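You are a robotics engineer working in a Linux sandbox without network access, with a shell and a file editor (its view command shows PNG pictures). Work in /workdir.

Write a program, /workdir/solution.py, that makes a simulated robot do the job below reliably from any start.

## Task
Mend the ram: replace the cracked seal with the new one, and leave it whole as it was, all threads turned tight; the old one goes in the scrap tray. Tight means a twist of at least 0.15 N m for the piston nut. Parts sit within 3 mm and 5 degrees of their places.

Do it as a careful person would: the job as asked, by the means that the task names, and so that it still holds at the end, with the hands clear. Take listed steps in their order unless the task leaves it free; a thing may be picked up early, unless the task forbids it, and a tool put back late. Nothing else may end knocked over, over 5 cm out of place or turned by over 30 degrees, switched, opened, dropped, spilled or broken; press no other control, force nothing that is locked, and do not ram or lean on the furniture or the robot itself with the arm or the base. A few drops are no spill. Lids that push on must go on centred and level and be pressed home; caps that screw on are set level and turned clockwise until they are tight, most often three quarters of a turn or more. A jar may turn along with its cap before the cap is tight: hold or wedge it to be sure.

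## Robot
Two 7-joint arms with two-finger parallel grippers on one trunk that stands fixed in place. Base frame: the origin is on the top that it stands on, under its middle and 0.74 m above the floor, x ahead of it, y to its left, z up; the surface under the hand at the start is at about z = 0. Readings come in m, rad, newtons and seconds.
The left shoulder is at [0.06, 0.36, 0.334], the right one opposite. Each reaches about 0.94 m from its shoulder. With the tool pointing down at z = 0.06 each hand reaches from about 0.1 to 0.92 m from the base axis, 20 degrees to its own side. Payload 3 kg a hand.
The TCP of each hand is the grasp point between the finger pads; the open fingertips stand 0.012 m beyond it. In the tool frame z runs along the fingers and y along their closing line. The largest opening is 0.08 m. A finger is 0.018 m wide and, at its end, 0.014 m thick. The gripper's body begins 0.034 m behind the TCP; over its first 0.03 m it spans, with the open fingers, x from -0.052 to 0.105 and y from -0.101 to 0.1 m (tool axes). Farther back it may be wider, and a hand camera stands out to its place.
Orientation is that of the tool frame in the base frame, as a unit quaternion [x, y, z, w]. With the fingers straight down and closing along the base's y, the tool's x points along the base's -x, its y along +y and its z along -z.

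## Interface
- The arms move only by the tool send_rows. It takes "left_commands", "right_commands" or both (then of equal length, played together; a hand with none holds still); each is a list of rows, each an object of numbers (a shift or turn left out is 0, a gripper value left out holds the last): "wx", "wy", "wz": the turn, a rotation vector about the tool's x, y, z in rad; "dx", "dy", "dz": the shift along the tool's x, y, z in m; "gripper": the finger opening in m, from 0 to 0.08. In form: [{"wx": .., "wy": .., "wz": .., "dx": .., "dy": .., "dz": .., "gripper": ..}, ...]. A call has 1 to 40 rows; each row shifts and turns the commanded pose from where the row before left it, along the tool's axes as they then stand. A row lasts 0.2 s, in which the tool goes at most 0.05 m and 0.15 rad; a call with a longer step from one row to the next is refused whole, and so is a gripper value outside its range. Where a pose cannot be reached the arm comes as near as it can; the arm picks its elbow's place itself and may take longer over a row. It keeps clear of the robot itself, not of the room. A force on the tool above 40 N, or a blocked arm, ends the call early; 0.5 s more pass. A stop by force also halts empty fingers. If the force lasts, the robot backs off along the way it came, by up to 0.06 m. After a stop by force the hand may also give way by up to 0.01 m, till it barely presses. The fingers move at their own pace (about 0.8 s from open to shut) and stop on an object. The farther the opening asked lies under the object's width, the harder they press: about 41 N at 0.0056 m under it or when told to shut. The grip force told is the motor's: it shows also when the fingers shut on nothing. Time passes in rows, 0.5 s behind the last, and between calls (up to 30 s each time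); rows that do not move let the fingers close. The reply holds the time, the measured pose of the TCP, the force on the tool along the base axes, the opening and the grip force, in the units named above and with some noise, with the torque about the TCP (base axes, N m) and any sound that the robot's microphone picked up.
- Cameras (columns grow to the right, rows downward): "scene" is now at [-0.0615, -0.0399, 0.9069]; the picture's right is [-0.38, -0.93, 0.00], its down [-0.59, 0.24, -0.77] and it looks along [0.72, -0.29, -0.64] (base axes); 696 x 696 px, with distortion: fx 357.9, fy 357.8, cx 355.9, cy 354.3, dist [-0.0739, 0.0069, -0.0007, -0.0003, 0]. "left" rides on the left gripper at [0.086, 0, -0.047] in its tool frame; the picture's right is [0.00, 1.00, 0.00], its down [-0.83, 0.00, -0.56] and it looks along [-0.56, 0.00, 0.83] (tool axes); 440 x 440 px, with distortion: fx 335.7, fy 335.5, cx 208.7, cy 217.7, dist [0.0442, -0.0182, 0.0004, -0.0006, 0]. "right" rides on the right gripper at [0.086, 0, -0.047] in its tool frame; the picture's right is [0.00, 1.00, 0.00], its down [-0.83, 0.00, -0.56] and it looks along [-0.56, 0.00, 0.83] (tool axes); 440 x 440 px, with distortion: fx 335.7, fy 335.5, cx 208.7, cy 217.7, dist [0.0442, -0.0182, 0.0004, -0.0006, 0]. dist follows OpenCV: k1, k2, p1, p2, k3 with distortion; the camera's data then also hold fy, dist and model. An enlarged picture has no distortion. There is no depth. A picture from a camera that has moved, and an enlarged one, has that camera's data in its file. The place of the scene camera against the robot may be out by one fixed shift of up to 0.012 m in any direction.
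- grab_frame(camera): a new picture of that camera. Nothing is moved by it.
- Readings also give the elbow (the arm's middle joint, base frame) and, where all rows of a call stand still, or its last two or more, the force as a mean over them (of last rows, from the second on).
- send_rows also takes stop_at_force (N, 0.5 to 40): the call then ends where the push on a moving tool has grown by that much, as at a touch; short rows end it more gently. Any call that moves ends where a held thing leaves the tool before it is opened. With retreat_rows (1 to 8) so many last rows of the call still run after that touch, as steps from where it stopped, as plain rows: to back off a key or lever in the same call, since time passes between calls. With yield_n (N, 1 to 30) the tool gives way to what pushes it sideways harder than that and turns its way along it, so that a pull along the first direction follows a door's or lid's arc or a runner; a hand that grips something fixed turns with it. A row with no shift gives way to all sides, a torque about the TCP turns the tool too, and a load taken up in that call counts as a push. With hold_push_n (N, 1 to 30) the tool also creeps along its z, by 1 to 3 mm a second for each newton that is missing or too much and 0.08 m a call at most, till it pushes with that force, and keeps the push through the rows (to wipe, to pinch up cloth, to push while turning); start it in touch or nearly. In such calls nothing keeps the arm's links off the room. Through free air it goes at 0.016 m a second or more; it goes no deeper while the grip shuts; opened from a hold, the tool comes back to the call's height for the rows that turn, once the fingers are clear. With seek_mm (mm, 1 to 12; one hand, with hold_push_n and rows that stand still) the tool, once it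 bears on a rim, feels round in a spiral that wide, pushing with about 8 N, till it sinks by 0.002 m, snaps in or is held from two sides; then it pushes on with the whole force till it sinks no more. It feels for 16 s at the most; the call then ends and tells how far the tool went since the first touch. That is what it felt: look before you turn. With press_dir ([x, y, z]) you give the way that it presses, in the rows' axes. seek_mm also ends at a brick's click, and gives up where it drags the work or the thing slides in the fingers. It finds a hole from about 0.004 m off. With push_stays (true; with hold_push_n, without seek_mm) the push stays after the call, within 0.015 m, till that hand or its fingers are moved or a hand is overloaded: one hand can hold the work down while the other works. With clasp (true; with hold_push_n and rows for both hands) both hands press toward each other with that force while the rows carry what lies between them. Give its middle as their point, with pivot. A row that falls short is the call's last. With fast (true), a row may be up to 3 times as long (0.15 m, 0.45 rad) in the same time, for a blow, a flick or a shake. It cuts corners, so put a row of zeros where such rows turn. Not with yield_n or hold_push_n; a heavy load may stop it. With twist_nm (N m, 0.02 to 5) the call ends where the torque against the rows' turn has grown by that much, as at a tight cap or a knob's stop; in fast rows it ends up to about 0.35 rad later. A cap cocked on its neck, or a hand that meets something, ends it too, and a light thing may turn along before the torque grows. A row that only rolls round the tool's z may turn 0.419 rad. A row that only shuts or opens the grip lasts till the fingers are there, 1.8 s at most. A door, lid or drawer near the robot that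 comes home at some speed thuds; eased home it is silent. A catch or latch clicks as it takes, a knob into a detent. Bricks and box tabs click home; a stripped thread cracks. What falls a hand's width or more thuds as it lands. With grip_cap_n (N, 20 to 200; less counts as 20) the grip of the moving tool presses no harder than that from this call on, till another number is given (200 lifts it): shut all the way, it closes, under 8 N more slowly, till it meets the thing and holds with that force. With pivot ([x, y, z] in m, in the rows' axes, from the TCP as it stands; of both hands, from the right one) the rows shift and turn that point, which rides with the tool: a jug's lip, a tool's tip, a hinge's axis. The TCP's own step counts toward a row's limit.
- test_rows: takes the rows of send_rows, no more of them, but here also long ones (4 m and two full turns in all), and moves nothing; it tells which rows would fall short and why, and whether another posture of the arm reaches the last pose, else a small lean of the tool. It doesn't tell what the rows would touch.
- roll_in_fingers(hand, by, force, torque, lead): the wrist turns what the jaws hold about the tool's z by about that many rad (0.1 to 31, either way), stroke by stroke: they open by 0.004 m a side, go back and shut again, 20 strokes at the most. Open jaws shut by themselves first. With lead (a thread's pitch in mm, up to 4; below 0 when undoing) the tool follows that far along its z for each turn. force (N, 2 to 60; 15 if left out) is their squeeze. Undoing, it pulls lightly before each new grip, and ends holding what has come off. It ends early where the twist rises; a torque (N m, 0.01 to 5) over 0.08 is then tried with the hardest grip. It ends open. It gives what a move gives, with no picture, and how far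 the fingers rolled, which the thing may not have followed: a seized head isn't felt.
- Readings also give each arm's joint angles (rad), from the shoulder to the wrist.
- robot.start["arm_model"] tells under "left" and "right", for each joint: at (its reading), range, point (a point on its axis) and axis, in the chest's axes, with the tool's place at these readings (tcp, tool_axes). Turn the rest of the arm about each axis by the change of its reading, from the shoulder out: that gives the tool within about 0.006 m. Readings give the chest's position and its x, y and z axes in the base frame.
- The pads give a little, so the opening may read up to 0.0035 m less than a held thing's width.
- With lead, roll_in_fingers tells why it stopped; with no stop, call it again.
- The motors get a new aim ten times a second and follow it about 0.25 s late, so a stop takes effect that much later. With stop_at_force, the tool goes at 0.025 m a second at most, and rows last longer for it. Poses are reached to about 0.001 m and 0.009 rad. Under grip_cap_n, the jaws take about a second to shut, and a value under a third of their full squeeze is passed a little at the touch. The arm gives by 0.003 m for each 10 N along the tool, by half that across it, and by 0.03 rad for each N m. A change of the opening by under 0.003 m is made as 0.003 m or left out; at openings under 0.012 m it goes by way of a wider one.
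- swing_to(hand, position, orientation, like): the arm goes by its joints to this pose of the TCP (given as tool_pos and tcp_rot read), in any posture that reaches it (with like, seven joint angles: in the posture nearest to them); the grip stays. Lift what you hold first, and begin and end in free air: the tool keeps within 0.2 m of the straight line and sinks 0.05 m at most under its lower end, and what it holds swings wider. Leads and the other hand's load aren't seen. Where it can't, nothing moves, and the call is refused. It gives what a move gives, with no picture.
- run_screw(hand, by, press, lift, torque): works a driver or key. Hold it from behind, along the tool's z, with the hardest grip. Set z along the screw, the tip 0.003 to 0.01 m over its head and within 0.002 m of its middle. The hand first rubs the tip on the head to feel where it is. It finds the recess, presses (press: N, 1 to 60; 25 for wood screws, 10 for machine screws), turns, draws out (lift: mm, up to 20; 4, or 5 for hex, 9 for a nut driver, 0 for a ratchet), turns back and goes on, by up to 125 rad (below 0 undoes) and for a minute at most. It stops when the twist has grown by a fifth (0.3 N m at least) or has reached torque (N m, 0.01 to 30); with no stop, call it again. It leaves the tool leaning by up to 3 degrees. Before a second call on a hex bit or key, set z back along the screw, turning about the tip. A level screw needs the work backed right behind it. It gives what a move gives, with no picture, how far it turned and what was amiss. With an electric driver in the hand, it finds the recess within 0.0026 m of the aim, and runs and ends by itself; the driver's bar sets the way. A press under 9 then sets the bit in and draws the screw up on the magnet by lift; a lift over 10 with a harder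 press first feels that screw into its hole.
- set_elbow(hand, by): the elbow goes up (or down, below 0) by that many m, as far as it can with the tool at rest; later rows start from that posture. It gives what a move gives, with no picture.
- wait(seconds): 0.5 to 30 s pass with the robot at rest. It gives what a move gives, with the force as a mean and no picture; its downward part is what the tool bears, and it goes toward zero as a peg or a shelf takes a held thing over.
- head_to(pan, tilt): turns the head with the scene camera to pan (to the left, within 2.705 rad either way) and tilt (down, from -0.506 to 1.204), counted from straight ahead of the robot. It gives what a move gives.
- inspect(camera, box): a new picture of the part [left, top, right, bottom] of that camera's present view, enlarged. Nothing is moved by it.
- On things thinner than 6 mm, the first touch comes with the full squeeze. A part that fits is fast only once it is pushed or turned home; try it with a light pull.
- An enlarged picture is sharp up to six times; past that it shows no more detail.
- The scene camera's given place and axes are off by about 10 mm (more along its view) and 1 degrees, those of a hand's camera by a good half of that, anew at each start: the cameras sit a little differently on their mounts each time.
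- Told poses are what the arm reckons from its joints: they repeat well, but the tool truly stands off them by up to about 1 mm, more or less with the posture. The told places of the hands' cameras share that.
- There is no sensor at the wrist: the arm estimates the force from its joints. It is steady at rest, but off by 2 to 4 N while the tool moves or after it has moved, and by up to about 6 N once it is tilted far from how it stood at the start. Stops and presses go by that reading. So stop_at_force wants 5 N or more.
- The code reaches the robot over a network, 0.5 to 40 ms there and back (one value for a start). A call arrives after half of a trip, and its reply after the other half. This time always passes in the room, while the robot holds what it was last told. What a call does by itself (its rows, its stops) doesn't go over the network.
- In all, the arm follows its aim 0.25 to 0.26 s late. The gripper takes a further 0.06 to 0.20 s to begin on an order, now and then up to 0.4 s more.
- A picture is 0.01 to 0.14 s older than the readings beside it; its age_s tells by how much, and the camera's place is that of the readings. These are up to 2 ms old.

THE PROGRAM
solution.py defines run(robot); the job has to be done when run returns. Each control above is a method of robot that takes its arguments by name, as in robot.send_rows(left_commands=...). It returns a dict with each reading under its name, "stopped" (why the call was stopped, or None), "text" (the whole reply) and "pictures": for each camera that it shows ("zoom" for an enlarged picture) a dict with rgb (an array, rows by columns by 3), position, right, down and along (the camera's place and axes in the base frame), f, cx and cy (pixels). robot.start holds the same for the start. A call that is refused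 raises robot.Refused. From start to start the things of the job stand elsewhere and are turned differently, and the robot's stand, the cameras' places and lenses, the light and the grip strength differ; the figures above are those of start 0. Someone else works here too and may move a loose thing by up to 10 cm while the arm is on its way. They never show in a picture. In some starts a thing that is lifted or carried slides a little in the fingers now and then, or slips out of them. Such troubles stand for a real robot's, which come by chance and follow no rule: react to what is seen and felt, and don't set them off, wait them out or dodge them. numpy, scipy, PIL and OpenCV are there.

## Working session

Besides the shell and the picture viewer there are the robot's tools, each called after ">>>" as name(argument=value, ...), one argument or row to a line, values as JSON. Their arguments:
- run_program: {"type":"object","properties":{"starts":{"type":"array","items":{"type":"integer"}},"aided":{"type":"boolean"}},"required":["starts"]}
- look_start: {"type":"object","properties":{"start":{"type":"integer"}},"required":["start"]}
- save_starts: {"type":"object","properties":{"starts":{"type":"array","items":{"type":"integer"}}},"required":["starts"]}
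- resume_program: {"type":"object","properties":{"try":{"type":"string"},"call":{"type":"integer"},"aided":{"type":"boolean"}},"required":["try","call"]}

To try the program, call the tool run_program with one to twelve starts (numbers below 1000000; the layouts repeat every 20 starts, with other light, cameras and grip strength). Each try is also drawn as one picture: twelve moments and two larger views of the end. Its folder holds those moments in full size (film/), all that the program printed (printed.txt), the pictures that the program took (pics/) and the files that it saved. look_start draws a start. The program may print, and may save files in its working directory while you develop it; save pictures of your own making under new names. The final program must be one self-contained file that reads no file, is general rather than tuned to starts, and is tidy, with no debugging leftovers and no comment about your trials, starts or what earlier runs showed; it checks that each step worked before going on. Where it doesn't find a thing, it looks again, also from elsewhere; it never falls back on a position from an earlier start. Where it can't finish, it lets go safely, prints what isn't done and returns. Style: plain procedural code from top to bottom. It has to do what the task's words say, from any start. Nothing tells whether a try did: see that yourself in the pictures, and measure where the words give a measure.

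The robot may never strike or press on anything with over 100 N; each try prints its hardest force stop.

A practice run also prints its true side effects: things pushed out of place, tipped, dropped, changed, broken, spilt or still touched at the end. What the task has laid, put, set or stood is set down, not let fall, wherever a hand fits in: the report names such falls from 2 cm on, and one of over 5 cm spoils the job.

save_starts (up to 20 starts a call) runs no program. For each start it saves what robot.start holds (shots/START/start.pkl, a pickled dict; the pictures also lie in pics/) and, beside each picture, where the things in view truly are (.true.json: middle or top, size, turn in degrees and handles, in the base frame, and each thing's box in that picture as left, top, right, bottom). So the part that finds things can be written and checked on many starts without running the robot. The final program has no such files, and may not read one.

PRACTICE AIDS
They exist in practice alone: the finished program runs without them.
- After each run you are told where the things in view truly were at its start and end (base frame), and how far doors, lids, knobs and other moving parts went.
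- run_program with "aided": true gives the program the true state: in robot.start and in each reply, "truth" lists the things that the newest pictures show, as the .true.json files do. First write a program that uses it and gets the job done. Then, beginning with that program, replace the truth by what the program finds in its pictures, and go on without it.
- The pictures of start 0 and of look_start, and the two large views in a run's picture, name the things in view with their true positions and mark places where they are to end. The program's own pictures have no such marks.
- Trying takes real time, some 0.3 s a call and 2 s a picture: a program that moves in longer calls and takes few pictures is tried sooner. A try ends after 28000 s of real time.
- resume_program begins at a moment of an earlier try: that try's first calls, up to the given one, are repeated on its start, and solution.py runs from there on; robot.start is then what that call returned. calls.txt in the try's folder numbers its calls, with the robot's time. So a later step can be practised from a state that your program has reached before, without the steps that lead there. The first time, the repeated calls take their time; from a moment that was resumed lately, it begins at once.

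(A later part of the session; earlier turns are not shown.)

```bash
cd /workdir && cat dev/src/70_job.py
```

```text
# ---------------------------------------------------------------- stripping the piston

def lean_for(name):
    return 0.0 if name == NUT else LEAN


def push_for(name, light=15):
    """The new seal is a push fit; the other parts are loose."""
    return 30 if name == NEW_SEAL else light


def clearing(name):
    """How far a part has to rise from its seat to be well clear of the rod."""
    return UP * (ROD_TOP + 0.012 - PARTS[name]['seat'])


def rod_ways(name, hand, leans=None):
    places, axes = grips(name, seated(name, ARMS[hand]['ram']), leans or [lean_for(name)])
    return approaches(hand, places, axes, clearing(name), gape_for(name), bench_solids(('stack',)))


def choose_hands():
    """Gives the nut and the rings each to the hand that gets at them more easily."""
    for names in ([NUT], [NEW_SEAL, *RINGS, OLD_SEAL]):
        costs = {hand: sum(([way['cost'] for way in rod_ways(name, hand)] + [20.0] * 3)[2] for name in names[:2]) for hand in OTHER}
        STATE['hand'].update(dict.fromkeys(names, min(costs, key=costs.get)))


def over_rod(name):
    """Takes the open hand over a part on the rod; tells the approach, a view from there and the ram's pose in that."""
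    hand = STATE['hand'][name]
    middle = (ARMS[hand]['low'][6] + ARMS[hand]['high'][6]) / 2
    ways = sorted(rod_ways(name, hand), key=lambda way: way['cost'] + abs(way['there'][6] - middle) * (name == NUT))
    way = first_reached(ways)
    if way is None:
        raise Unfinished(f'no way to the {name} is free')
    return way, *aim_at_rod(way)


def aim_at_rod(way):
    """From the start of an approach, looks at the ram and corrects the approach; tells the view and the ram's pose."""
    hand = way['hand']
    view = picture(hand)
    ram = find_rod(view)
    way['pose'] = shifted(way['pose'], ram[0] - ARMS[hand]['ram'][0])
    move(hand, shifted(way['pose'], way['away']))
    return view, ram


def press_on(hand, name, force):
    """Presses two fingertips on a ring on the rod; tells how far above its seat it is (below zero where it is not there)."""
    place, axes = pose_of(hand)
    place[2] = fingertips(axes, LEAN, PARTS[name]['seat'] + PARTS[name]['height'])[2]
    if pose_of(hand)[0][2] < place[2] + 0.008:
        settle(hand, (place + UP * 0.009, axes), 0.001)
    open_to(hand, max(width_of(name) - 0.01, 0.02))
    settle(hand, (place * (1, 1, 0) + UP * pose_of(hand)[0][2], axes), 0.0005)
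    above = bear_down(hand, pose_of(hand)[0][2] - place[2], force)
    move(hand, (place + clearing(name), axes), 0.015)
    return above


def feel_for_nut(way, ram):
    """Shuts the fingers round the end of the rod, where the nut may hang cocked, and lifts it if it comes; tells whether it was there."""
    hand, rise, top = way['hand'], UP * THREAD_TURNS * PITCH, shifted(way['pose'], way['away'])
    open_to(hand, 0.044)
    there = close_on(hand, NUT, shifted(seated(NUT, ram), rise), shifted(way['pose'], rise), 2 * PARTS[NUT]['outer'])
    if not move(hand, top, 0.005, stop_at_force=15):
        open_to(hand, 0.044)
        move(hand, top)
    return there


def recover(name, near):
    """Finds a part that has got away near a place, on the rod or on the bench."""
    LYING.pop(name, None)
    for hand in OTHER:
        open_to(hand, 0.08)
    its_turn = all(PARTS[other]['seat'] < PARTS[name]['seat'] for other in STATE['on rod'])
    if its_turn and off_rod(near) < 0.03 + 1.5 * near[2]:
        askew = find_askew(name) if goes_on_hub(name) else None
        if askew:
            LYING[name] = askew
            return
        way, view, ram = over_rod(name)
        if name == NUT:
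            above = THREAD_TURNS * PITCH if find_nut(view, ram) or feel_for_nut(way, ram) else -np.inf
        else:
            above = press_on(way['hand'], name, push_for(name))
        if still_holds(way['hand']):
            return put_down(way['hand'], name)
        if above > -0.0025:
            STATE['on rod'].append(name)
            STATE['above'] = above * (above > 0.0018)
            return
    search(name, near)


def draw_off(name):
    """Lifts a loose ring off the rod, from its seat or from where it has caught above that."""
    way, _, ram = over_rod(name)
    hand, top, above = way['hand'], shifted(way['pose'], way['away']), UP * STATE['above']
    if above.any():
        open_to(hand, 0.08)
    if close_on(hand, name, shifted(seated(name, ram), above), shifted(way['pose'], above), width_of(name) * above.any()):
        move(hand, top, 0.01, stop_at_force=15)
        if pose_of(hand)[0][2] < top[0][2] - 0.005:
            if still_holds(hand):
                move(hand, way['pose'], 0.01, stop_at_force=10)
            open_to(hand, gape_for(name))
    move(hand, top, 0.02)
    return hand


def grip_nut():
    """Shuts the fingers on two flats of the nut on the rod; tells the approach, and how far above its seat they have it."""
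    way, view, ram = over_rod(NUT)
    seat, nut = seated(NUT, ram), find_nut(view, ram)
    nut = nut or seat
    rise = min(nut[0][2] - seat[0][2], THREAD_TURNS * PITCH) * (nut[0][2] > seat[0][2] + 0.003)
    grip = way['pose'][0] + UP * rise, turned(UP * wrapped(bearing(nut[1][:, 0]) - bearing(ram[1][:, 0]), np.pi / 3)) @ way['pose'][1]
    move(way['hand'], (way['pose'][0] + way['away'], grip[1]))
    for more in (0.0, 0.003, 0.006):
        if close_on(way['hand'], NUT, shifted(seat, UP * (rise + more)), shifted(grip, UP * more)):
            break
    return way, rise + more


def leave_nut(way):
    """Takes the hand up from the thread and rolls its wrist back."""
    hand = way['hand']
    lift(hand, (way['pose'][0] + way['away'] - pose_of(hand)[0])[2], 0.005, stop_at_force=15)
    unwind(hand, way['before'])


def unscrew(name):
    """Turns the nut off its thread and lifts it."""
    way, _ = grip_nut()
    hand = way['hand']
    for _ in range(6 * still_holds(hand)):
        call('roll_in_fingers', hand=hand, by=-25.0, force=30, torque=1.0, lead=-1000 * PITCH)
        if opening_of(hand) < NUT_FLATS + 0.004 and STATE['readings'][hand + '_grasp_force'] > 8:
            send(hand, [{'gripper': 0.0}])
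            break
    else:
        open_to(hand, gape_for(name))
    leave_nut(way)
    return hand


def holding_ways(hand):
    """Ways to hold the piston body down by its flange, coming in from the side."""
    ways = []
    for lean, height in ((np.radians(70), 0.05), (np.radians(76), 0.053)):
        axes = pointing(circle_of(24), lean)
        ways += approaches(hand, ARMS[hand]['ram'][0] + fingertips(axes, lean, height), axes,
                           UP * 0.015 - 0.07 * heading(circle_of(24)), 0.07, bench_solids(('stack',)))
    return ways


def pulling_pairs(pulls):
    """Pairs of a way to hold the body and one of some ways to grip a seal across its rim that leave each other room."""
    pairs = []
    for holder in OTHER:
        theirs = [pull for pull in pulls if pull['hand'] != holder and pull['opening'] > 0.05][:100]
        for holding in holding_ways(holder)[:12] if theirs else []:
            body, across = hand_boxes(holding['pose']) + finger_boxes(holding['pose'], 0.05), holding['pose'][1][:, 1]
            for pull in [pull for pull in theirs if pull['pose'][1][:, 1] @ across < 0.3]:
                place, axes = pull['pose']
                hands = hand_room(place + np.linspace(0, 1, 4)[:, None] * pull['away'], np.tile(axes, (4, 1, 1)), pull['opening'], body)
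                cost = holding['cost'] + pull['cost'] + 3 * tightness(3 * hands.min() - 0.009) + 2 * axes[:, 1] @ across
                if np.isfinite(cost):
                    cost += tightness(min(arm_room(pull['hand'], np.array([pull['there'], pull['before']]), (), holding[key]).min() for key in ('there', 'before')))
                    pairs += [dict(cost=cost, holding=holding, pull=pull)] * bool(np.isfinite(cost))
    return easiest_first(pairs)


def first_pair_reached(pairs):
    """Takes both hands to the start of the first pair of approaches that works out, and tells which; None if there is none."""
    for _ in range(8):
        if not pairs:
            break
        holding, pull = pairs[0]['holding'], pairs[0]['pull']
        open_to(pull['hand'], pull['opening'])
        failed = holding if not first_reached([holding]) else pull if not stand_off(pull) else None
        if failed is None:
            return pairs[0]
        pairs = [pair for pair in pairs if differs(failed, pair['holding']) and differs(failed, pair['pull'])]
    return None


def pull_off(name, pulls):
    """Draws a seal off the piston body, from its seat or from where it hangs, while the other hand holds
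    the body down; tells the hand that drew, or None where the two cannot both get there."""
    pair = first_pair_reached(pulling_pairs(pulls))
    if pair is None:
        return None
    holding, way, hangs, above = pair['holding'], pair['pull'], name in LYING, UP * STATE['above']
    holder, hand = holding['hand'], way['hand']
    pose = LYING.pop(name) if hangs else shifted(seated(name, aim_at_rod(way)[1]), above)
    about = width_of(name) if hangs or above.any() else None
    if move(holder, holding['pose'], 0.01, stop_at_force=12):
        settle(holder, holding['pose'])
        send(holder, [{'gripper': 0.0}])
        if abs(opening_of(holder) - 0.048) < 0.004 and close_on(hand, name, pose, shifted(way['pose'], above), about):
            lift(hand, HUB_TOP + 0.008 - PARTS[name]['seat'], 0.003)
            if still_holds(hand) and held_pose(hand)[0][2] < pose[0][2] + 0.02:
                open_to(hand, gape_for(name))
    move(hand, shifted(way['pose'], way['away']), 0.015)
    open_to(holder, 0.07)
    move(holder, shifted(holding['pose'], holding['away']), 0.02)
    rest(holder)
    return hand


def unseat(name):
    hand = pull_off(name, [way for hand in OTHER for way in rod_ways(name, hand, [LEAN, np.radians(58)])])
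    if hand is None:
        raise Unfinished('the hands cannot both get at the piston')
    return hand


def strip(name):
    """Takes the topmost part off the rod and lays it on the bench, clear of the ram."""
    for _ in range(14):
        if name in STATE['on rod']:
            hand = (unscrew if name == NUT else draw_off if name in RINGS else unseat)(name)
            STATE['on rod'].remove(name)
            STATE['above'] = 0.0
            put_down(hand, name, tray_grip() if name == OLD_SEAL else None)
        elif off_rod(LYING[name][0]) < 0.13:
            shift(name)
        else:
            return
    raise Unfinished(f'the {name} does not come off')


# ---------------------------------------------------------------- the scrap tray

def tray_places():
    """Places for the old seal in the tray, and what it costs to let go a little above the floor."""
    tray = FIXED['tray']
    places = np.concatenate([patch((-0.025, 0, 0.025), (-0.012, 0, 0.012), rise) for rise in (0, 0.008)])
    return tray[0] + places @ tray[1].T + UP * TRAY_FLOOR, 250 * places[:, 2]


def tray_grip():
    """The hand and the lean with which the old seal is best set into the tray."""
    if 'tray' not in FIXED:
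        raise Unfinished('the scrap tray is not to be seen')
    costs, (spots, extra) = {}, tray_places()
    for hand, lean in itertools.product(OTHER, np.radians((0, 16, 32))):
        places, axes = grips(OLD_SEAL, (UP * PARTS[OLD_SEAL]['height'] / 2, FIXED['tray'][1]), [lean])
        cost = postures(hand, (spots[:, None] + places).reshape(-1, 3), np.tile(axes, (len(spots), 1, 1)),
                        width_of(OLD_SEAL) + 0.008, bench_solids((OLD_SEAL,)))[1]
        costs[hand, lean] = np.minimum(np.sort(cost + np.repeat(extra, len(places)))[:4], 20).sum()
    return min(costs, key=costs.get)


def in_tray():
    return OLD_SEAL in LYING and 'tray' in FIXED and (np.abs((LYING[OLD_SEAL][0] - FIXED['tray'][0]) @ FIXED['tray'][1]) < (0.05, 0.035, 0.02)).all()


def over_tray(hand):
    """Brings the held seal over the tray, as a last look finds that; tells the way down, or None."""
    for _ in range(4):
        (spots, extra), sides = tray_places(), bearing(FIXED['tray'][1][:, 0]) + circle_of(24)
        way = first_reached(approaches(hand, *laying(hand, spots, sides), UP * 0.09, width_of(OLD_SEAL) + 0.008, bench_solids(), np.repeat(extra, len(sides))))
        if way is None:
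            return None
        view, known = picture(hand), FIXED['tray']
        view['screens'] += part_solids(OLD_SEAL, held_pose(hand))
        quality, tray = sight(view, 'tray', known, 0.03, 0.15)
        if quality < 0.6:
            map_bench()
            continue
        FIXED['tray'] = tray
        if np.linalg.norm(tray[0] - known[0]) + 0.05 * np.linalg.norm(turn_of(tray[1].T @ known[1])) < 0.004:
            return way
    return None


def scrap_old_seal():
    """Sets the cracked seal down in the tray; where it has fallen in, it is taken up and set down properly if a hand gets at it."""
    for _ in range(5):
        hand, lean = tray_grip()
        if in_tray() and not loose_ways(OLD_SEAL):
            return
        if not fetch(OLD_SEAL, hand, lean):
            strip(OLD_SEAL)
            continue
        way = over_tray(hand)
        if way is None:
            put_down(hand, OLD_SEAL)
        elif not set_down(way, TRAY_FLOOR):
            recover(OLD_SEAL, pose_of(hand)[0])
        elif in_tray():
            return
    if not in_tray():
        raise Unfinished('the cracked seal is not in the scrap tray')


# ---------------------------------------------------------------- building it up again

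def line_up(hand, name):
    """Brings the held part level and right over the rod or the hub, by sight; tells whether it is."""
    height = (HUB_TOP + 0.02 if goes_on_hub(name) else ROD_TOP + 0.008) + PARTS[name]['height'] / 2
    for _ in range(4):
        view = picture(hand)
        quality, pose = find_held(view, name, held_pose(hand))
        if quality < 0.45 or tilt_of(pose[1]) > 0.2:
            return False
        place, axes = pose_of(hand)
        ARMS[hand]['holds'] = name, ((pose[0] - place) @ axes, axes.T @ pose[1])
        screens = part_solids(name, pose)
        middle = (find_hub(view, name, screens) if goes_on_hub(name) else find_rod(view, screens))[0]
        goal = carrying(hand, middle + UP * height, facing(pose[1][:, 2]).T @ pose[1])
        if move(hand, goal, 0.01, stop_at_force=12):
            settle(hand, goal, 0.0002)
        if not still_holds(hand):
            return False
        if np.linalg.norm((goal[0] - place) * (1, 1, 0.25)) < 0.0015:
            break
    return True


def thread_on(hand, name, height, force):
    """Lowers the held part till its middle is at a height; tells whether it went over the end of the rod or the hub."""
    entry = (HUB_TOP if goes_on_hub(name) else ROD_TOP) + PARTS[name]['height'] / 2 - height
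    for feel in (False, True, True):
        if feel:
            send(hand, [{}] * 3, hold_push_n=max(force, 8), seek_mm=3, press_dir=(-UP @ pose_of(hand)[1]).tolist())
        short = bear_down(hand, held_pose(hand)[0][2] - height, force) if still_holds(hand) else np.inf
        if short < 0.45 * entry or not still_holds(hand):
            return still_holds(hand)
    return False


def tighten(hand):
    """Turns the gripped nut on till its flats lever the jaws apart, which takes more twist than the job asks for."""
    narrowest = opening_of(hand)
    for _ in range(16):
        send(hand, [{'wz': 0.03}] * 3)
        narrowest = min(narrowest, opening_of(hand))
        if opening_of(hand) > narrowest + 0.001:
            return True
    return False


def screw_tight(way):
    """Runs the nut down from the start of its thread; tells whether it is tight on the washer."""
    hand = way['hand']
    for strokes in (3, 1, 1, 1):
        for _ in range(strokes):
            if call('roll_in_fingers', hand=hand, by=14.0, force=20, torque=0.25, lead=1000 * PITCH)['stopped']:
                break
        open_to(hand, gape_for(NUT))
        leave_nut(way)
        way, rise = grip_nut()
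        tight = still_holds(hand) and not rise and tighten(hand)
        if tight or not still_holds(hand):
            break
    open_to(hand, gape_for(NUT))
    leave_nut(way)
    return tight


def put_on(name):
    """Brings the held part to its seat and lets go; tells whether it sits there."""
    hand, ram = STATE['hand'][name], ARMS[STATE['hand'][name]]['ram']
    seat = seated(name, ram)[0] + UP * THREAD_TURNS * PITCH * (name == NUT)
    turns = ram[1] @ turned(UP * circle_of(6 if name == NUT else 24)[:, None])
    away = clearing(name) + seated(name, ram)[0] - seat
    way = first_reached(approaches(hand, *carrying(hand, seat, turns), away, gape_for(name), bench_solids(('stack',))))
    if way is None:
        return False
    top = pose_of(hand)
    if not (line_up(hand, name) and thread_on(hand, name, seat[2], push_for(name, 5))):
        if not still_holds(hand):
            open_to(hand, gape_for(name))
        lift(hand, top[0][2] + 0.006 - pose_of(hand)[0][2], 0.01)
        return False
    if name == NUT:
        return screw_tight(way)
    open_to(hand, gape_for(name))
    return abs(press_on(hand, name, push_for(name))) < 0.0018


def mount(name):
    """Takes a part from the bench to its seat."""
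    hand = STATE['hand'][name]
    for _ in range(6):
        if fetch(name, hand, lean_for(name)):
            if put_on(name):
                STATE['on rod'].append(name)
                return
            put_down(hand, name)
        if name in STATE['on rod']:
            if not STATE['above']:
                return
            strip(name)
    raise Unfinished(f'the {name} does not go onto its seat')


def lay_ready(name):
    """Sees to it that a part lies where its hand can take it, and that nothing is put in the way."""
    for _ in range(8):
        ways = square_ways(name, STATE['hand'][name], LEAN) if name in LYING else []
        if ways and ways[0]['cost'] < 5:
            STATE['kept free'] += hand_boxes(ways[0]['pose']) + finger_boxes(ways[0]['pose'], 0.08)
            return
        shift(name, (STATE['hand'][name], LEAN))


def check_tray():
    place = LYING[OLD_SEAL][0]
    quality, LYING[OLD_SEAL] = look_closely(OLD_SEAL, place)
    if quality < 0.65:
        search(OLD_SEAL, place)
    if not in_tray():
        map_bench()
    if not in_tray():
        scrap_old_seal()


def let_go():
    for hand in sorted(OTHER, key=still_holds):
        try:
            if still_holds(hand):
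                park(hand)
            open_to(hand, 0.08)
            rest(hand)
        except (Unfinished, STATE['robot'].Refused):
            print(f'The {hand} hand stays where it is.')


def run(robot):
    STATE.update({'robot': robot, 'readings': robot.start, 'on rod': [NUT, *RINGS, OLD_SEAL], 'hand': {},
                  'above': 0.0, 'kept free': [], 'random': np.random.default_rng(0)})
    MOUNT.update({camera: np.zeros(6) for camera in ('scene', *OTHER)})
    for hand in OTHER:
        load_arm(hand, robot.start)
    try:
        survey()
        choose_hands()
        lay_ready(NEW_SEAL)
        STATE['first view'] = overview()['colours']
        for name in [NUT, *RINGS, OLD_SEAL]:
            strip(name)
        scrap_old_seal()
        for name in [NEW_SEAL, *RINGS[::-1], NUT]:
            mount(name)
        check_tray()
        print('The ram is whole again, with the new seal; the cracked one lies in the scrap tray.')
    except Exception as reason:
        missing = ', '.join(name for name in [NEW_SEAL, *RINGS, NUT] if name not in STATE['on rod'])
        print(f'Not done: {reason}. Not on the rod: {missing or "nothing"}. The cracked seal is {"" if in_tray() else "not "}in the scrap tray.')
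    let_go()
```

```bash
cd /workdir && cat dev/src/50_find.py
```

```text
# ---------------------------------------------------------------- finding the ram and what stands round it

def ram_outline():
    edges = [oblong(0.075, 0.055, 0.012, 10), rim(0.0049, ROD_TOP, 16)]
    edges += [rim(0.0083, 0.0144, 12, bolt) for bolt in BOLTS]
    edges += [oblong(0.04, 0.0116, 0.038, 5, (0, side)) for side in (-0.0144, 0.0144)]
    edges += [rim(PARTS[name]['outer'], PARTS[name]['seat'] + PARTS[name]['height'], 24)
              for name in ('thick washer', 'buffer ring', 'piston plate') if name in STATE['on rod']]
    return np.concatenate(edges)


def patch(xs, ys, z=0.0):
    return np.array([(x, y, z) for x in xs for y in ys])


def looks_of(name):
    """A thing's outline, its patches of colour (with the share that has to show), and the turn
    after which it looks the same."""
    if name == 'ram':
        return ram_outline(), [('blue', patch((-0.052, -0.025, 0, 0.025, 0.052), (-0.042, 0.042), 0.012), 0.45)], np.pi
    if name == 'tray':
        walls = np.concatenate([oblong(0.066, 0.051, height, 5)[:, 0] for height in (0.002, 0.031)])
        return oblong(0.0695, 0.0545, 0.032, 12), [('red', walls, 0.45)], np.pi
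    if name == 'block':
        outline = [oblong(0.04, 0.04, 0.01, 8), rim(0.015, 0.016, 16), oblong(0.0254, 0.005, 0.01, 6, (0, -0.034))]
        return np.concatenate(outline), [('steel', patch((-0.02, -0.01, 0, 0.01, 0.02), (-0.034,), 0.01), 0.15),
                                         ('wood', patch((-0.02, 0, 0.02), (-0.06, -0.015, 0.01, 0.03), 0.01), 0.55)], 2 * np.pi
    if name == 'leaflet':
        upright = np.zeros(3), turned((np.pi / 2 - SHEET_LEAN, 0, 0))
        outline = [oblong(0.21, SHEET_HEIGHT / 2, 0, 25, (0, SHEET_HEIGHT / 2)), oblong(0.047, 0.036, 0, 5, (0.141, 0.049))]
        across = np.linspace(-0.18, 0.18, 7)
        return placed(np.concatenate(outline), upright), [
            ('wood', patch(across, (-0.02,)), 0.45), ('steel', patch(across, (0.02, 0.1, 0.2, 0.27)) @ upright[1].T, 0.6),
            ('dark', patch((0.108, 0.14, 0.172), (0.025, 0.073)) @ upright[1].T, 0.6)], 2 * np.pi
    return oblong(0.115, 0.03, 0.05, 8), [('orange', patch(np.linspace(-0.09, 0.09, 7), (0,), 0.06), 0.25)], np.pi


def sight(view, name, pose, reach, turn):
    """Finds a thing near a pose; tells how well it matches and its pose."""
    ram = name == 'ram'
    choices = [(grid_round(pose[0] + UP * rise, reach, 0.002), turned(UP * yaw) @ pose[1])
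               for rise in ((-0.01, 0, 0.01) if ram else (0,)) for yaw in np.linspace(-turn, turn, 2 * int(turn / 0.04) + 1)]
    return match([view], looks_of(name), lambda pose: solids_of(name, pose) + stack_solids(pose) * ram, choices, 0.003,
                 (0.01, 0.01, 0.01 * ram, 0.02 * ram, 0.02 * ram, 0.1), bench_solids((name, 'mast') + ('stack',) * ram))


def bench_spots(view, step):
    spots = grid_round(np.array([0.3, 0, 0]), 0.95, step)
    return spots[in_frame(view, project(view, spots)) & (np.linalg.norm(spots, axis=1) < 1.25)]


def spot(view, name):
    """Finds a thing anywhere in reach in a picture from the head, or None."""
    outline, patches, period = looks_of(name)
    spots, choices = bench_spots(view, 0.008), []
    for colour, _, _ in patches[:2]:
        spots = spots[colour_shares(view, colour, grid_round(UP * 0.02, 0.048, 0.012), spots) > 0.005]
    if name in ('block', 'tube'):
        away = np.linalg.norm(spots - FIXED['ram'][0], axis=1)
        spots = spots[away < 0.5 if name == 'block' else away > 0.25]
    spots = spots[in_sight(eye_of(view)[0], spots + UP * 0.02, bench_solids((name, 'stack', 'mast'))) | (name == 'tube')]
    for axes in turned(UP * np.arange(0, period, 0.07)[:, None]):
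        choices.append((spots[(spots - FIXED['ram'][0]) @ axes[:, 1] > 0] if name == 'leaflet' else spots, axes))
    best = 0.55, None
    for pose in best_poses([view], outline, patches, choices, 0.008, 4, 0.03):
        if name == 'tube':
            return pose
        best = best_of([best, sight(view if name == 'leaflet' else close_up(pose[0] + UP * 0.04, 0.15, view), name, pose, 0.02, 0.12)])
        if best[0] > 0.82 and name != 'leaflet':
            break
    return best[1]


def calibrate(views, ram, known):
    """Finds how a camera sits on its mount from its views of the ram, which stands level on the bench.

    known is how far the given pose of the ram may be off. Tells the ram's pose, or None.
    """
    camera, middle = views[0]['camera'], UP * 0.1
    ram = ram[0] * (1, 1, 0), turned(UP * bearing(ram[1][:, 0]))
    sightings = [(view, *sight(view, 'ram', ram, 0.04, 0.05)) for view in views]
    spread = np.array([0.005, 0.005, 0.008, 0.008, 0.008, 0.008, known, known, 0.0004, 5 * known])
    effects, misses = [np.diag(1 / spread)], [np.r_[-MOUNT[camera], np.zeros(4)] / spread]
    for view, quality, pose in sightings:
        if quality > 0.65:
            eye, axes = eye_of(view)
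            seen = pose[0] + pose[1] @ middle
            effect = np.zeros((6, 10))
            effect[:3, :3] = effect[3:, 3:6] = axes
            effect[:3, 3:6], effect[:3, 6:9], effect[5, 9] = np.cross(axes.T, seen - eye).T, -LEVEL, -1
            noise = np.array([0.0005, 0.0005, 0.0004, 0.002, 0.002, 0.001])
            effects.append(effect / noise[:, None])
            misses.append(np.r_[ram[0] + middle - seen, turn_of(ram[1] @ pose[1].T)] / noise)
    if len(effects) - 1 < min(3, len(views)):
        return None
    change = np.linalg.lstsq(np.vstack(effects), np.concatenate(misses), rcond=None)[0]
    MOUNT[camera] = MOUNT[camera] + change[:6]
    return ram[0] + change[6:9] * (1, 1, 0), turned(UP * change[9]) @ ram[1]


# ---------------------------------------------------------------- finding the parts

def lie_of(axes):
    return 'upright' if axes[2, 2] > 0.15 else 'upside down' if axes[2, 2] < -0.4 else 'on its side'


def side_outline(name, eye):
    """What an eye sees of a part on its side. Of the nut only the upper flat and the flange's edge
    are bright; the rest mirrors the bench."""
    top, outer, bore = PARTS[name]['height'] / 2, PARTS[name]['outer'], PARTS[name]['bore']
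    edges = [rim(bore, np.copysign(top, eye[2]), 16)] * bool(abs(unit(eye)[2]) > 0.3)
    if name == NUT:
        flat = polygon([(-NUT_FLATS / 2, y, z) for y, z in ((0.0056, top), (-0.0056, top), (-0.0056, -0.005), (0.0056, -0.005))], 7)
        return np.concatenate(edges + [flat[:14], flat[21:], rim(outer, -top, 72)[29:44], rim(outer, 0.0016 - top, 72)[31:42]])
    edges += [rim(outer, height, 36)[np.arange(-6, 7)] for height in (top, -top)]
    edges += [[((0, side, height), UP) for side in (outer, -outer) for height in np.linspace(-0.7, 0.7, int(1000 * top)) * top]]
    return placed(np.concatenate(edges), (np.zeros(3), turned(UP * bearing(eye))))


def part_looks(name, lie='upright'):
    part = PARTS[name]
    top, outer, bore = part['height'] / 2, part['outer'], part['bore']
    if lie == 'on its side':
        arc = -width_of(name) / 2 * heading(np.linspace(-1, 1, 5) * (0.3 if name == NUT else 1))
        return lambda eye: side_outline(name, eye), [(part['colour'], np.concatenate([arc + UP * z * top for z in (-0.5, 0, 0.5)]), 0.3)]
    if name != NUT:
        edges = [rim(radius, height, count) for radius, count in ((outer, 40), (bore, 24)) for height in (top - 0.0005, 0.0005 - top)]
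    elif lie == 'upright':
        edges = [hexagon(top, 5), rim(bore, top, 16), rim(outer, 0.0012 - top, 24), rim(bore, -top, 16)]
    else:
        edges = [hexagon(top, 2), rim(outer, 0.0002 - top, 32), rim(bore, -top, 16)]
    return np.concatenate(edges), [(part['colour'], rim((width_of(name) / 2 + bore) / 2, top, 16)[:, 0], 0.3)]


def match_part(views, name, choices, slack, spread, solids):
    """Finds a part among some choices of pose. That a flat ring stands on its edge takes more to believe."""
    results = []
    for lie in sorted({lie_of(axes) for _, axes in choices}):
        rolls = lie == 'on its side'
        yaws = circle_of(24)[:4 if name == NUT and not rolls else 1]
        alike = [(places, axes @ turned(UP * yaw)) for places, axes in choices if lie_of(axes) == lie for yaw in yaws]
        free = (*spread[:2], min(spread[2], 0.002), 0.02, 0.02, 0.2) if rolls else (*spread, 0.2 * (name == NUT))
        quality, pose = match(views, part_looks(name, lie), lambda pose: part_solids(name, pose), alike, slack, free, solids)
        results.append((quality - 0.12 * (rolls and PARTS[name]['height'] < PARTS[name]['outer']), pose))
    return best_of(results)


def depth_of(name, axes):
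    """How far a part reaches below its middle."""
    half, outer, sine = PARTS[name]['height'] / 2, PARTS[name]['outer'], np.sin(tilt_of(axes))
    return max(outer * sine + half * axes[2, 2], width_of(name) / 2 * sine - half * axes[2, 2])


def leanings(tilts, count):
    return [facing(heading(azimuth) * np.sin(tilt) + UP * np.cos(tilt)) for tilt in np.radians(tilts) for azimuth in circle_of(count)]


def find_flat(views, name, middle, reach, face=LEVEL):
    """Finds a part that lies level at a known height."""
    choices = [(grid_round(middle, reach, 0.001), face)]
    return match_part(views, name, choices, 0.0015, (0.003, 0.003, 0.0003, 0, 0), bench_solids((name, 'mast')))


def lies_of(name, raised):
    """How a part may lie, on the bench or on top of something: pairs of its middle's height and its axes."""
    flat, leaning = [LEVEL], leanings((12, 23, 35, 55), 12) + leanings((75,), 24) * (PARTS[name]['height'] < PARTS[name]['outer'])
    if name == NUT:
        flat, leaning = flat + [FLIP], leanings((15, 32, 148, 165), 8)
    rolling = [turned(UP * azimuth) @ turned((0, np.radians(103 if name == NUT else 90), 0)) for azimuth in circle_of(36)]
    lies = [*itertools.product((0.018, 0.031, 0.038) if raised else (0, 0.005, 0.011), flat), *itertools.product((0.011 * raised,), leaning + rolling)]
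    return [(round(floor + depth_of(name, axes), 4), axes) for floor, axes in lies]


def find_lying(views, name, middle, reach):
    """Finds a part round a place, however it lies."""
    step, half = max(0.0015, 1.2 / pixels_per_metre(views[0], middle), reach / 70), PARTS[name]['height'] / 2
    spots, solids = grid_round(middle * (1, 1, 0), reach, step), bench_solids((name, 'mast'))
    spots = spots[colour_shares(views[0], PARTS[name]['colour'], grid_round(UP * 2 * half, PARTS[name]['outer'] + 0.01, 0.004), spots) > 0.02]
    spots = spots[room_for(spots[:, None], 0.0, feet()) > -0.003]
    core = -ROOMY if goes_on_hub(name) else half - 0.006
    best = 0.0, None
    for raised in (False, True)[:2 if reach < 0.1 else 1]:
        if best[0] < 0.88:
            lies = lies_of(name, raised)
            free = {height: spots[room_for(spots[:, None] + UP * height, core, solids) > 0] for height in dict(lies)}
            quality, pose = match_part(views, name, [(free[height] + UP * height, axes) for height, axes in lies],
                                       1.5 * step, (0.005, 0.005, 0.004, 0.2, 0.2), solids)
            best = best_of([best, (quality - 0.04 * raised, pose)])
    quality, pose = best
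    if pose is not None:
        eye = eye_of(views[0])[0]
        place = eye + (pose[0] - eye) * (half - eye[2]) / (pose[0][2] - eye[2])
        level = best_of([find_flat(views, name, place, 0.006, face) for face in (LEVEL, FLIP)[:2 if name == NUT else 1]])
        if level[0] > quality - 0.06:
            return level
    return quality, pose


def find_held(view, name, expected):
    """Finds a part between the fingers: where it was gripped, else slid along them, else turned about their closing line."""
    frame, results = pose_of(view['camera'])[1], []
    for reach, angles, doubt in ((0.002, (0,), 0.0), (0.009, (0,), 0.07), (0.009, (-0.5, -0.37, -0.24, -0.12, 0.12, 0.24, 0.37, 0.5), 0.14)):
        places = expected[0] + grid_round(np.zeros(3), reach, 0.001)[:, (0, 2, 1)] @ frame.T
        choices = [(places, turned(frame[:, 1] * angle) @ expected[1]) for angle in angles]
        quality, pose = match([view], part_looks(name), lambda pose: part_solids(name, pose), choices, 0.001,
                              (0.0015, 0.001, 0.0015, 0.005, 0.06 if any(angles) else 0.01, 0), stack_solids(FIXED['ram']), frame)
        results.append((quality - doubt, pose))
    return best_of(results)


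def find_nut(view, ram):
    """The nut's pose on its thread, or None."""
    seat = seated(NUT, ram)[0]
    places = np.concatenate([grid_round(seat + UP * rise, 0.002, 0.001) for rise in np.arange(0, 0.017, 0.002)])
    quality, pose = match_part([view], NUT, [(places, LEVEL)], 0.0015, (0.001, 0.001, 0.002, 0.03, 0.03),
                               [round_solid(ram, 0.03, ROD_TOP, 0.006, 0)])
    return pose if quality > 0.8 else None


def find_rod(view, screens=()):
    """The ram's pose as one near view from a hand has it."""
    ram = ARMS[view['camera']]['ram']
    pose, found, _ = fit([view], ram_outline(), lambda pose: solids_of('ram', pose) + stack_solids(pose), ram,
                         (0.0015, 0.0015, 0, 0, 0, 0.005), 0.003, screens)
    return pose if found > 0.5 and np.linalg.norm(pose[0] - ram[0]) < 0.004 else ram


def find_hub(view, name, screens):
    """The same from the hub of the piston body, down to the seat of a ring."""
    ram = find_rod(view, screens)
    outline = np.concatenate([rim(HUB_RADIUS, HUB_TOP, 32), rim(PARTS[name]['bore'], PARTS[name]['seat'], 32)])
    pose, found, seen = fit([view], outline, stack_solids, ram, (0.001, 0.001, 0, 0, 0, 0), 0.002, screens)
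    return pose if found > 0.6 and seen > 0.15 else ram


def viewpoints(hand, place, distances, leans, outline=None):
    """Poses from which the hand's camera looks at a place, as (cost, pose, joints), easiest first."""
    azimuths = circle_of(24)
    axes = np.concatenate([pointing(azimuths, lean) for lean in np.radians(leans) for _ in distances])
    away = np.tile(np.repeat(distances, len(azimuths)), len(leans))[:, None]
    eyes = place - away * (axes @ (-0.6, 0, 0.8))
    places, solids = eyes - axes @ (0.086, 0, -0.047), bench_solids()
    joints, cost = postures(hand, places, axes, 0.08, solids)
    if outline is not None:
        for k in np.flatnonzero(np.isfinite(cost)):
            cost[k] += 8 * (1 - in_sight(eyes[k], outline, solids).mean())
    return [(cost[k], (places[k], axes[k]), joints[k]) for k in np.argsort(cost) if np.isfinite(cost[k])]


def look_round(hand, choices, count, unlike):
    """Pictures from some of the viewpoints; unlike(pose, pose) tells how much a second one adds."""
    rest(OTHER[hand])
    views, taken, choices = [], [], list(choices)
    for _ in range(count + 4):
        if len(views) == count or not choices:
            break
        worth = [min([unlike(pose, other) for other in taken], default=0.0) - cost
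                 - 0.1 * np.abs(joints - joints_of(hand)).max() for cost, pose, joints in choices]
        _, pose, joints = choices.pop(int(np.argmax(worth)))
        if travel(hand, pose, joints):
            call('wait', seconds=0.5)
            views.append(picture(hand))
            taken.append(pose)
    return views


# ---------------------------------------------------------------- looking over the bench

def overview(pan=-0.3):
    for hand in OTHER:
        rest(hand)
    call('head_to', pan=pan, tilt=1.05)
    return picture('scene')


def find_ram():
    for pan in (-0.3, 0.2, -0.8):
        view = overview(pan)
        learn_wood(view, np.array([0.35, -0.1, 0]))
        ram = spot(view, 'ram')
        ram = ram and calibrate([close_up(ram[0], 0.3, view)], ram, 0.03)
        if ram:
            return ram
    raise Unfinished('the ram is not to be seen')


def map_bench():
    """Finds what stands round the ram, and where the bench is bare."""
    for pan in (-0.3, 0.2, -0.8):
        view = overview(pan)
        if pan == -0.3:
            spots = bench_spots(view, 0.025)
            STATE['bare'] = spots[colour_shares(view, 'wood', grid_round(np.zeros(3), 0.04, 0.008), spots) > 0.9]
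        for name in ('leaflet', 'tray', 'block', 'tube'):
            pose = spot(view, name) if pan == -0.3 or name not in FIXED else None
            if pose is not None:
                FIXED[name] = pose
        if all(name in FIXED for name in ('leaflet', 'tray')):
            return


def calibrate_hand(hand):
    ram = FIXED['ram']
    choices = viewpoints(hand, ram[0] + UP * 0.08, (0.25,), (48, 10))
    views = []
    for count in (4, 3):
        views += look_round(hand, choices[len(views):], count, lambda one, other: 1.5 * np.linalg.norm(turn_of(one[1].T @ other[1])))
        if views:
            learn_wood(views[0], ram[0])
            ARMS[hand]['ram'] = calibrate(views, ram, 0.03)
        if ARMS[hand]['ram']:
            return
    raise Unfinished(f"the {hand} hand's camera does not find the ram")


def survey():
    FIXED['ram'] = find_ram()
    map_bench()
    for hand in OTHER:
        calibrate_hand(hand)
        FIXED['ram'] = ARMS[hand]['ram']
    calibrate([close_up(FIXED['ram'][0], 0.3, overview())], FIXED['ram'], 0.0003)
    map_bench()
    search(NEW_SEAL, FIXED['ram'][0])


def views_of(place, distances, count):
    """Pictures of a place from different sides, by the hand that gets there best."""
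    outline = place + 0.025 * heading(circle_of(12)) + UP * 0.005
    choices = {hand: viewpoints(hand, place, distances, (48, 30, 10), outline) for hand in OTHER}
    for hand in sorted(OTHER, key=lambda hand: choices[hand][0][0] if choices[hand] else np.inf):
        views = look_round(hand, choices[hand], count, lambda one, other: 4 * min(0.7, np.linalg.norm((one[1] - other[1]) @ (-0.6, 0, 0.8))))
        if len(views) == count:
            break
    return views


def resting_arms():
    return feet() + [round_solid((ball, LEVEL), -radius, radius, radius, 0)
                     for hand in OTHER for ball, radius in zip(balls_at(hand, REST)[0], BALL_RADIUS)]


def look_closely(name, place):
    """Finds a part at about a place, from two sides; tells how well it matches and its pose."""
    views = views_of(place, (0.18, 0.26), 2)
    return find_lying(views, name, place, 0.05) if views else (0.0, None)


def find_askew(name):
    """The pose of a wide ring that hangs askew on the hub, or None."""
    views = views_of(FIXED['ram'][0] + UP * HUB_TOP, (0.18, 0.26), 2)
    if not views:
        return None
    ram = ARMS[views[0]['camera']]['ram']
    choices = [(seated(name, ram)[0] + UP * np.arange(0, 0.026, 0.002)[:, None], LEVEL)]
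    for axes in leanings((12, 22, 30, 38), 16):
        low_side = ram[0] + 0.006 * heading(bearing(axes[:, 2]))
        choices.append((np.concatenate([grid_round(low_side + UP * height, 0.0045, 0.0015) for height in (0.104, 0.106, 0.108)]), axes))
    quality, pose = match_part(views, name, choices, 0.002, (0.002, 0.002, 0.0015, 0.08, 0.08), stack_solids(ram))
    return pose if quality > 0.58 and (off_rod(pose[0]) > 0.003 or tilt_of(pose[1]) > 0.15) else None


def off_rod(place):
    return np.linalg.norm((place - FIXED['ram'][0])[:2])


def nearest_first(spots, place):
    return spots[np.argsort(np.linalg.norm(spots - place, axis=1))]


def on_bench(spots):
    return spots[np.linalg.norm(spots[:, None] - STATE['bare'], axis=2).min(1) < 0.15]


def changes(view, near):
    """Places where the head's view of the bench has changed since the work began and no known part lies;
    the nearest first, but those behind the rod last."""
    change = np.linalg.norm(cv2.GaussianBlur(view['colours'] - STATE.setdefault('first view', view['colours']), (0, 0), 1.5), axis=2)
    spots, eye = bench_spots(view, 0.011) + UP * 0.007, eye_of(view)[0]
    strength = sample(change, project(view, spots)[None])[0]
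    spots = on_bench(spots[np.argsort(-strength)[:(strength > 0.12).sum()]])
    spots = spots[in_sight(eye, spots, resting_arms())]
    for name, pose in LYING.items():
        spots = spots[np.linalg.norm(spots - pose[0], axis=1) > PARTS[name]['outer'] + 0.022]
    places, column = [], round_solid(FIXED['ram'], 0.07, ROD_TOP + 0.015, 0.04, 0)
    for free in (True, False):
        group, found = spots[in_sight(eye, spots, [column]) == free], []
        while len(group) and len(found) < 6:
            apart = np.linalg.norm(group - group[0], axis=1)
            found.append(group[apart < 0.05].mean(0))
            group = group[apart > 0.06]
        places += sorted(found, key=lambda place: np.linalg.norm(place - near))
    return places


def sightings(name, near):
    """Places where a part may lie, from a place outward: as the head sees the bright new seal, then as the hands see things."""
    if name == NEW_SEAL:
        view, found = overview(), []
        for tile in nearest_first(on_bench(grid_round(near, 0.8, 0.26)), near):
            if not any(quality > 0.88 for quality, _ in found):
                found.append(find_lying([close_up(tile, 0.22, view)], name, tile, 0.2))
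        yield from [pose[0] for quality, pose in sorted(found, key=lambda sighting: -sighting[0])[:3] if quality > 0.55]
    yield near
    for tile in nearest_first(on_bench(grid_round(near, 1.1, 0.22)), near):
        views = views_of(tile, (0.35,), 1) if tile[0] > -0.05 else []
        quality, pose = find_lying(views, name, tile, 0.2) if views else (0.0, None)
        if quality > 0.65:
            yield pose[0]


def search(name, near):
    """Looks for a part all over the bench and notes how it lies; a lesser match will do where something has turned up."""
    LYING.pop(name, None)
    near = near * (1, 1, 0)
    for places, enough in ((changes(overview(), near), 0.65), (sightings(name, near), 0.72)):
        best = 0.0, None
        for place in places:
            best = best_of([best, look_closely(name, place)])
            if best[0] > 0.77:
                break
        if best[0] > enough:
            LYING[name] = best[1]
            return
    raise Unfinished(f'the {name} is not to be found')
```

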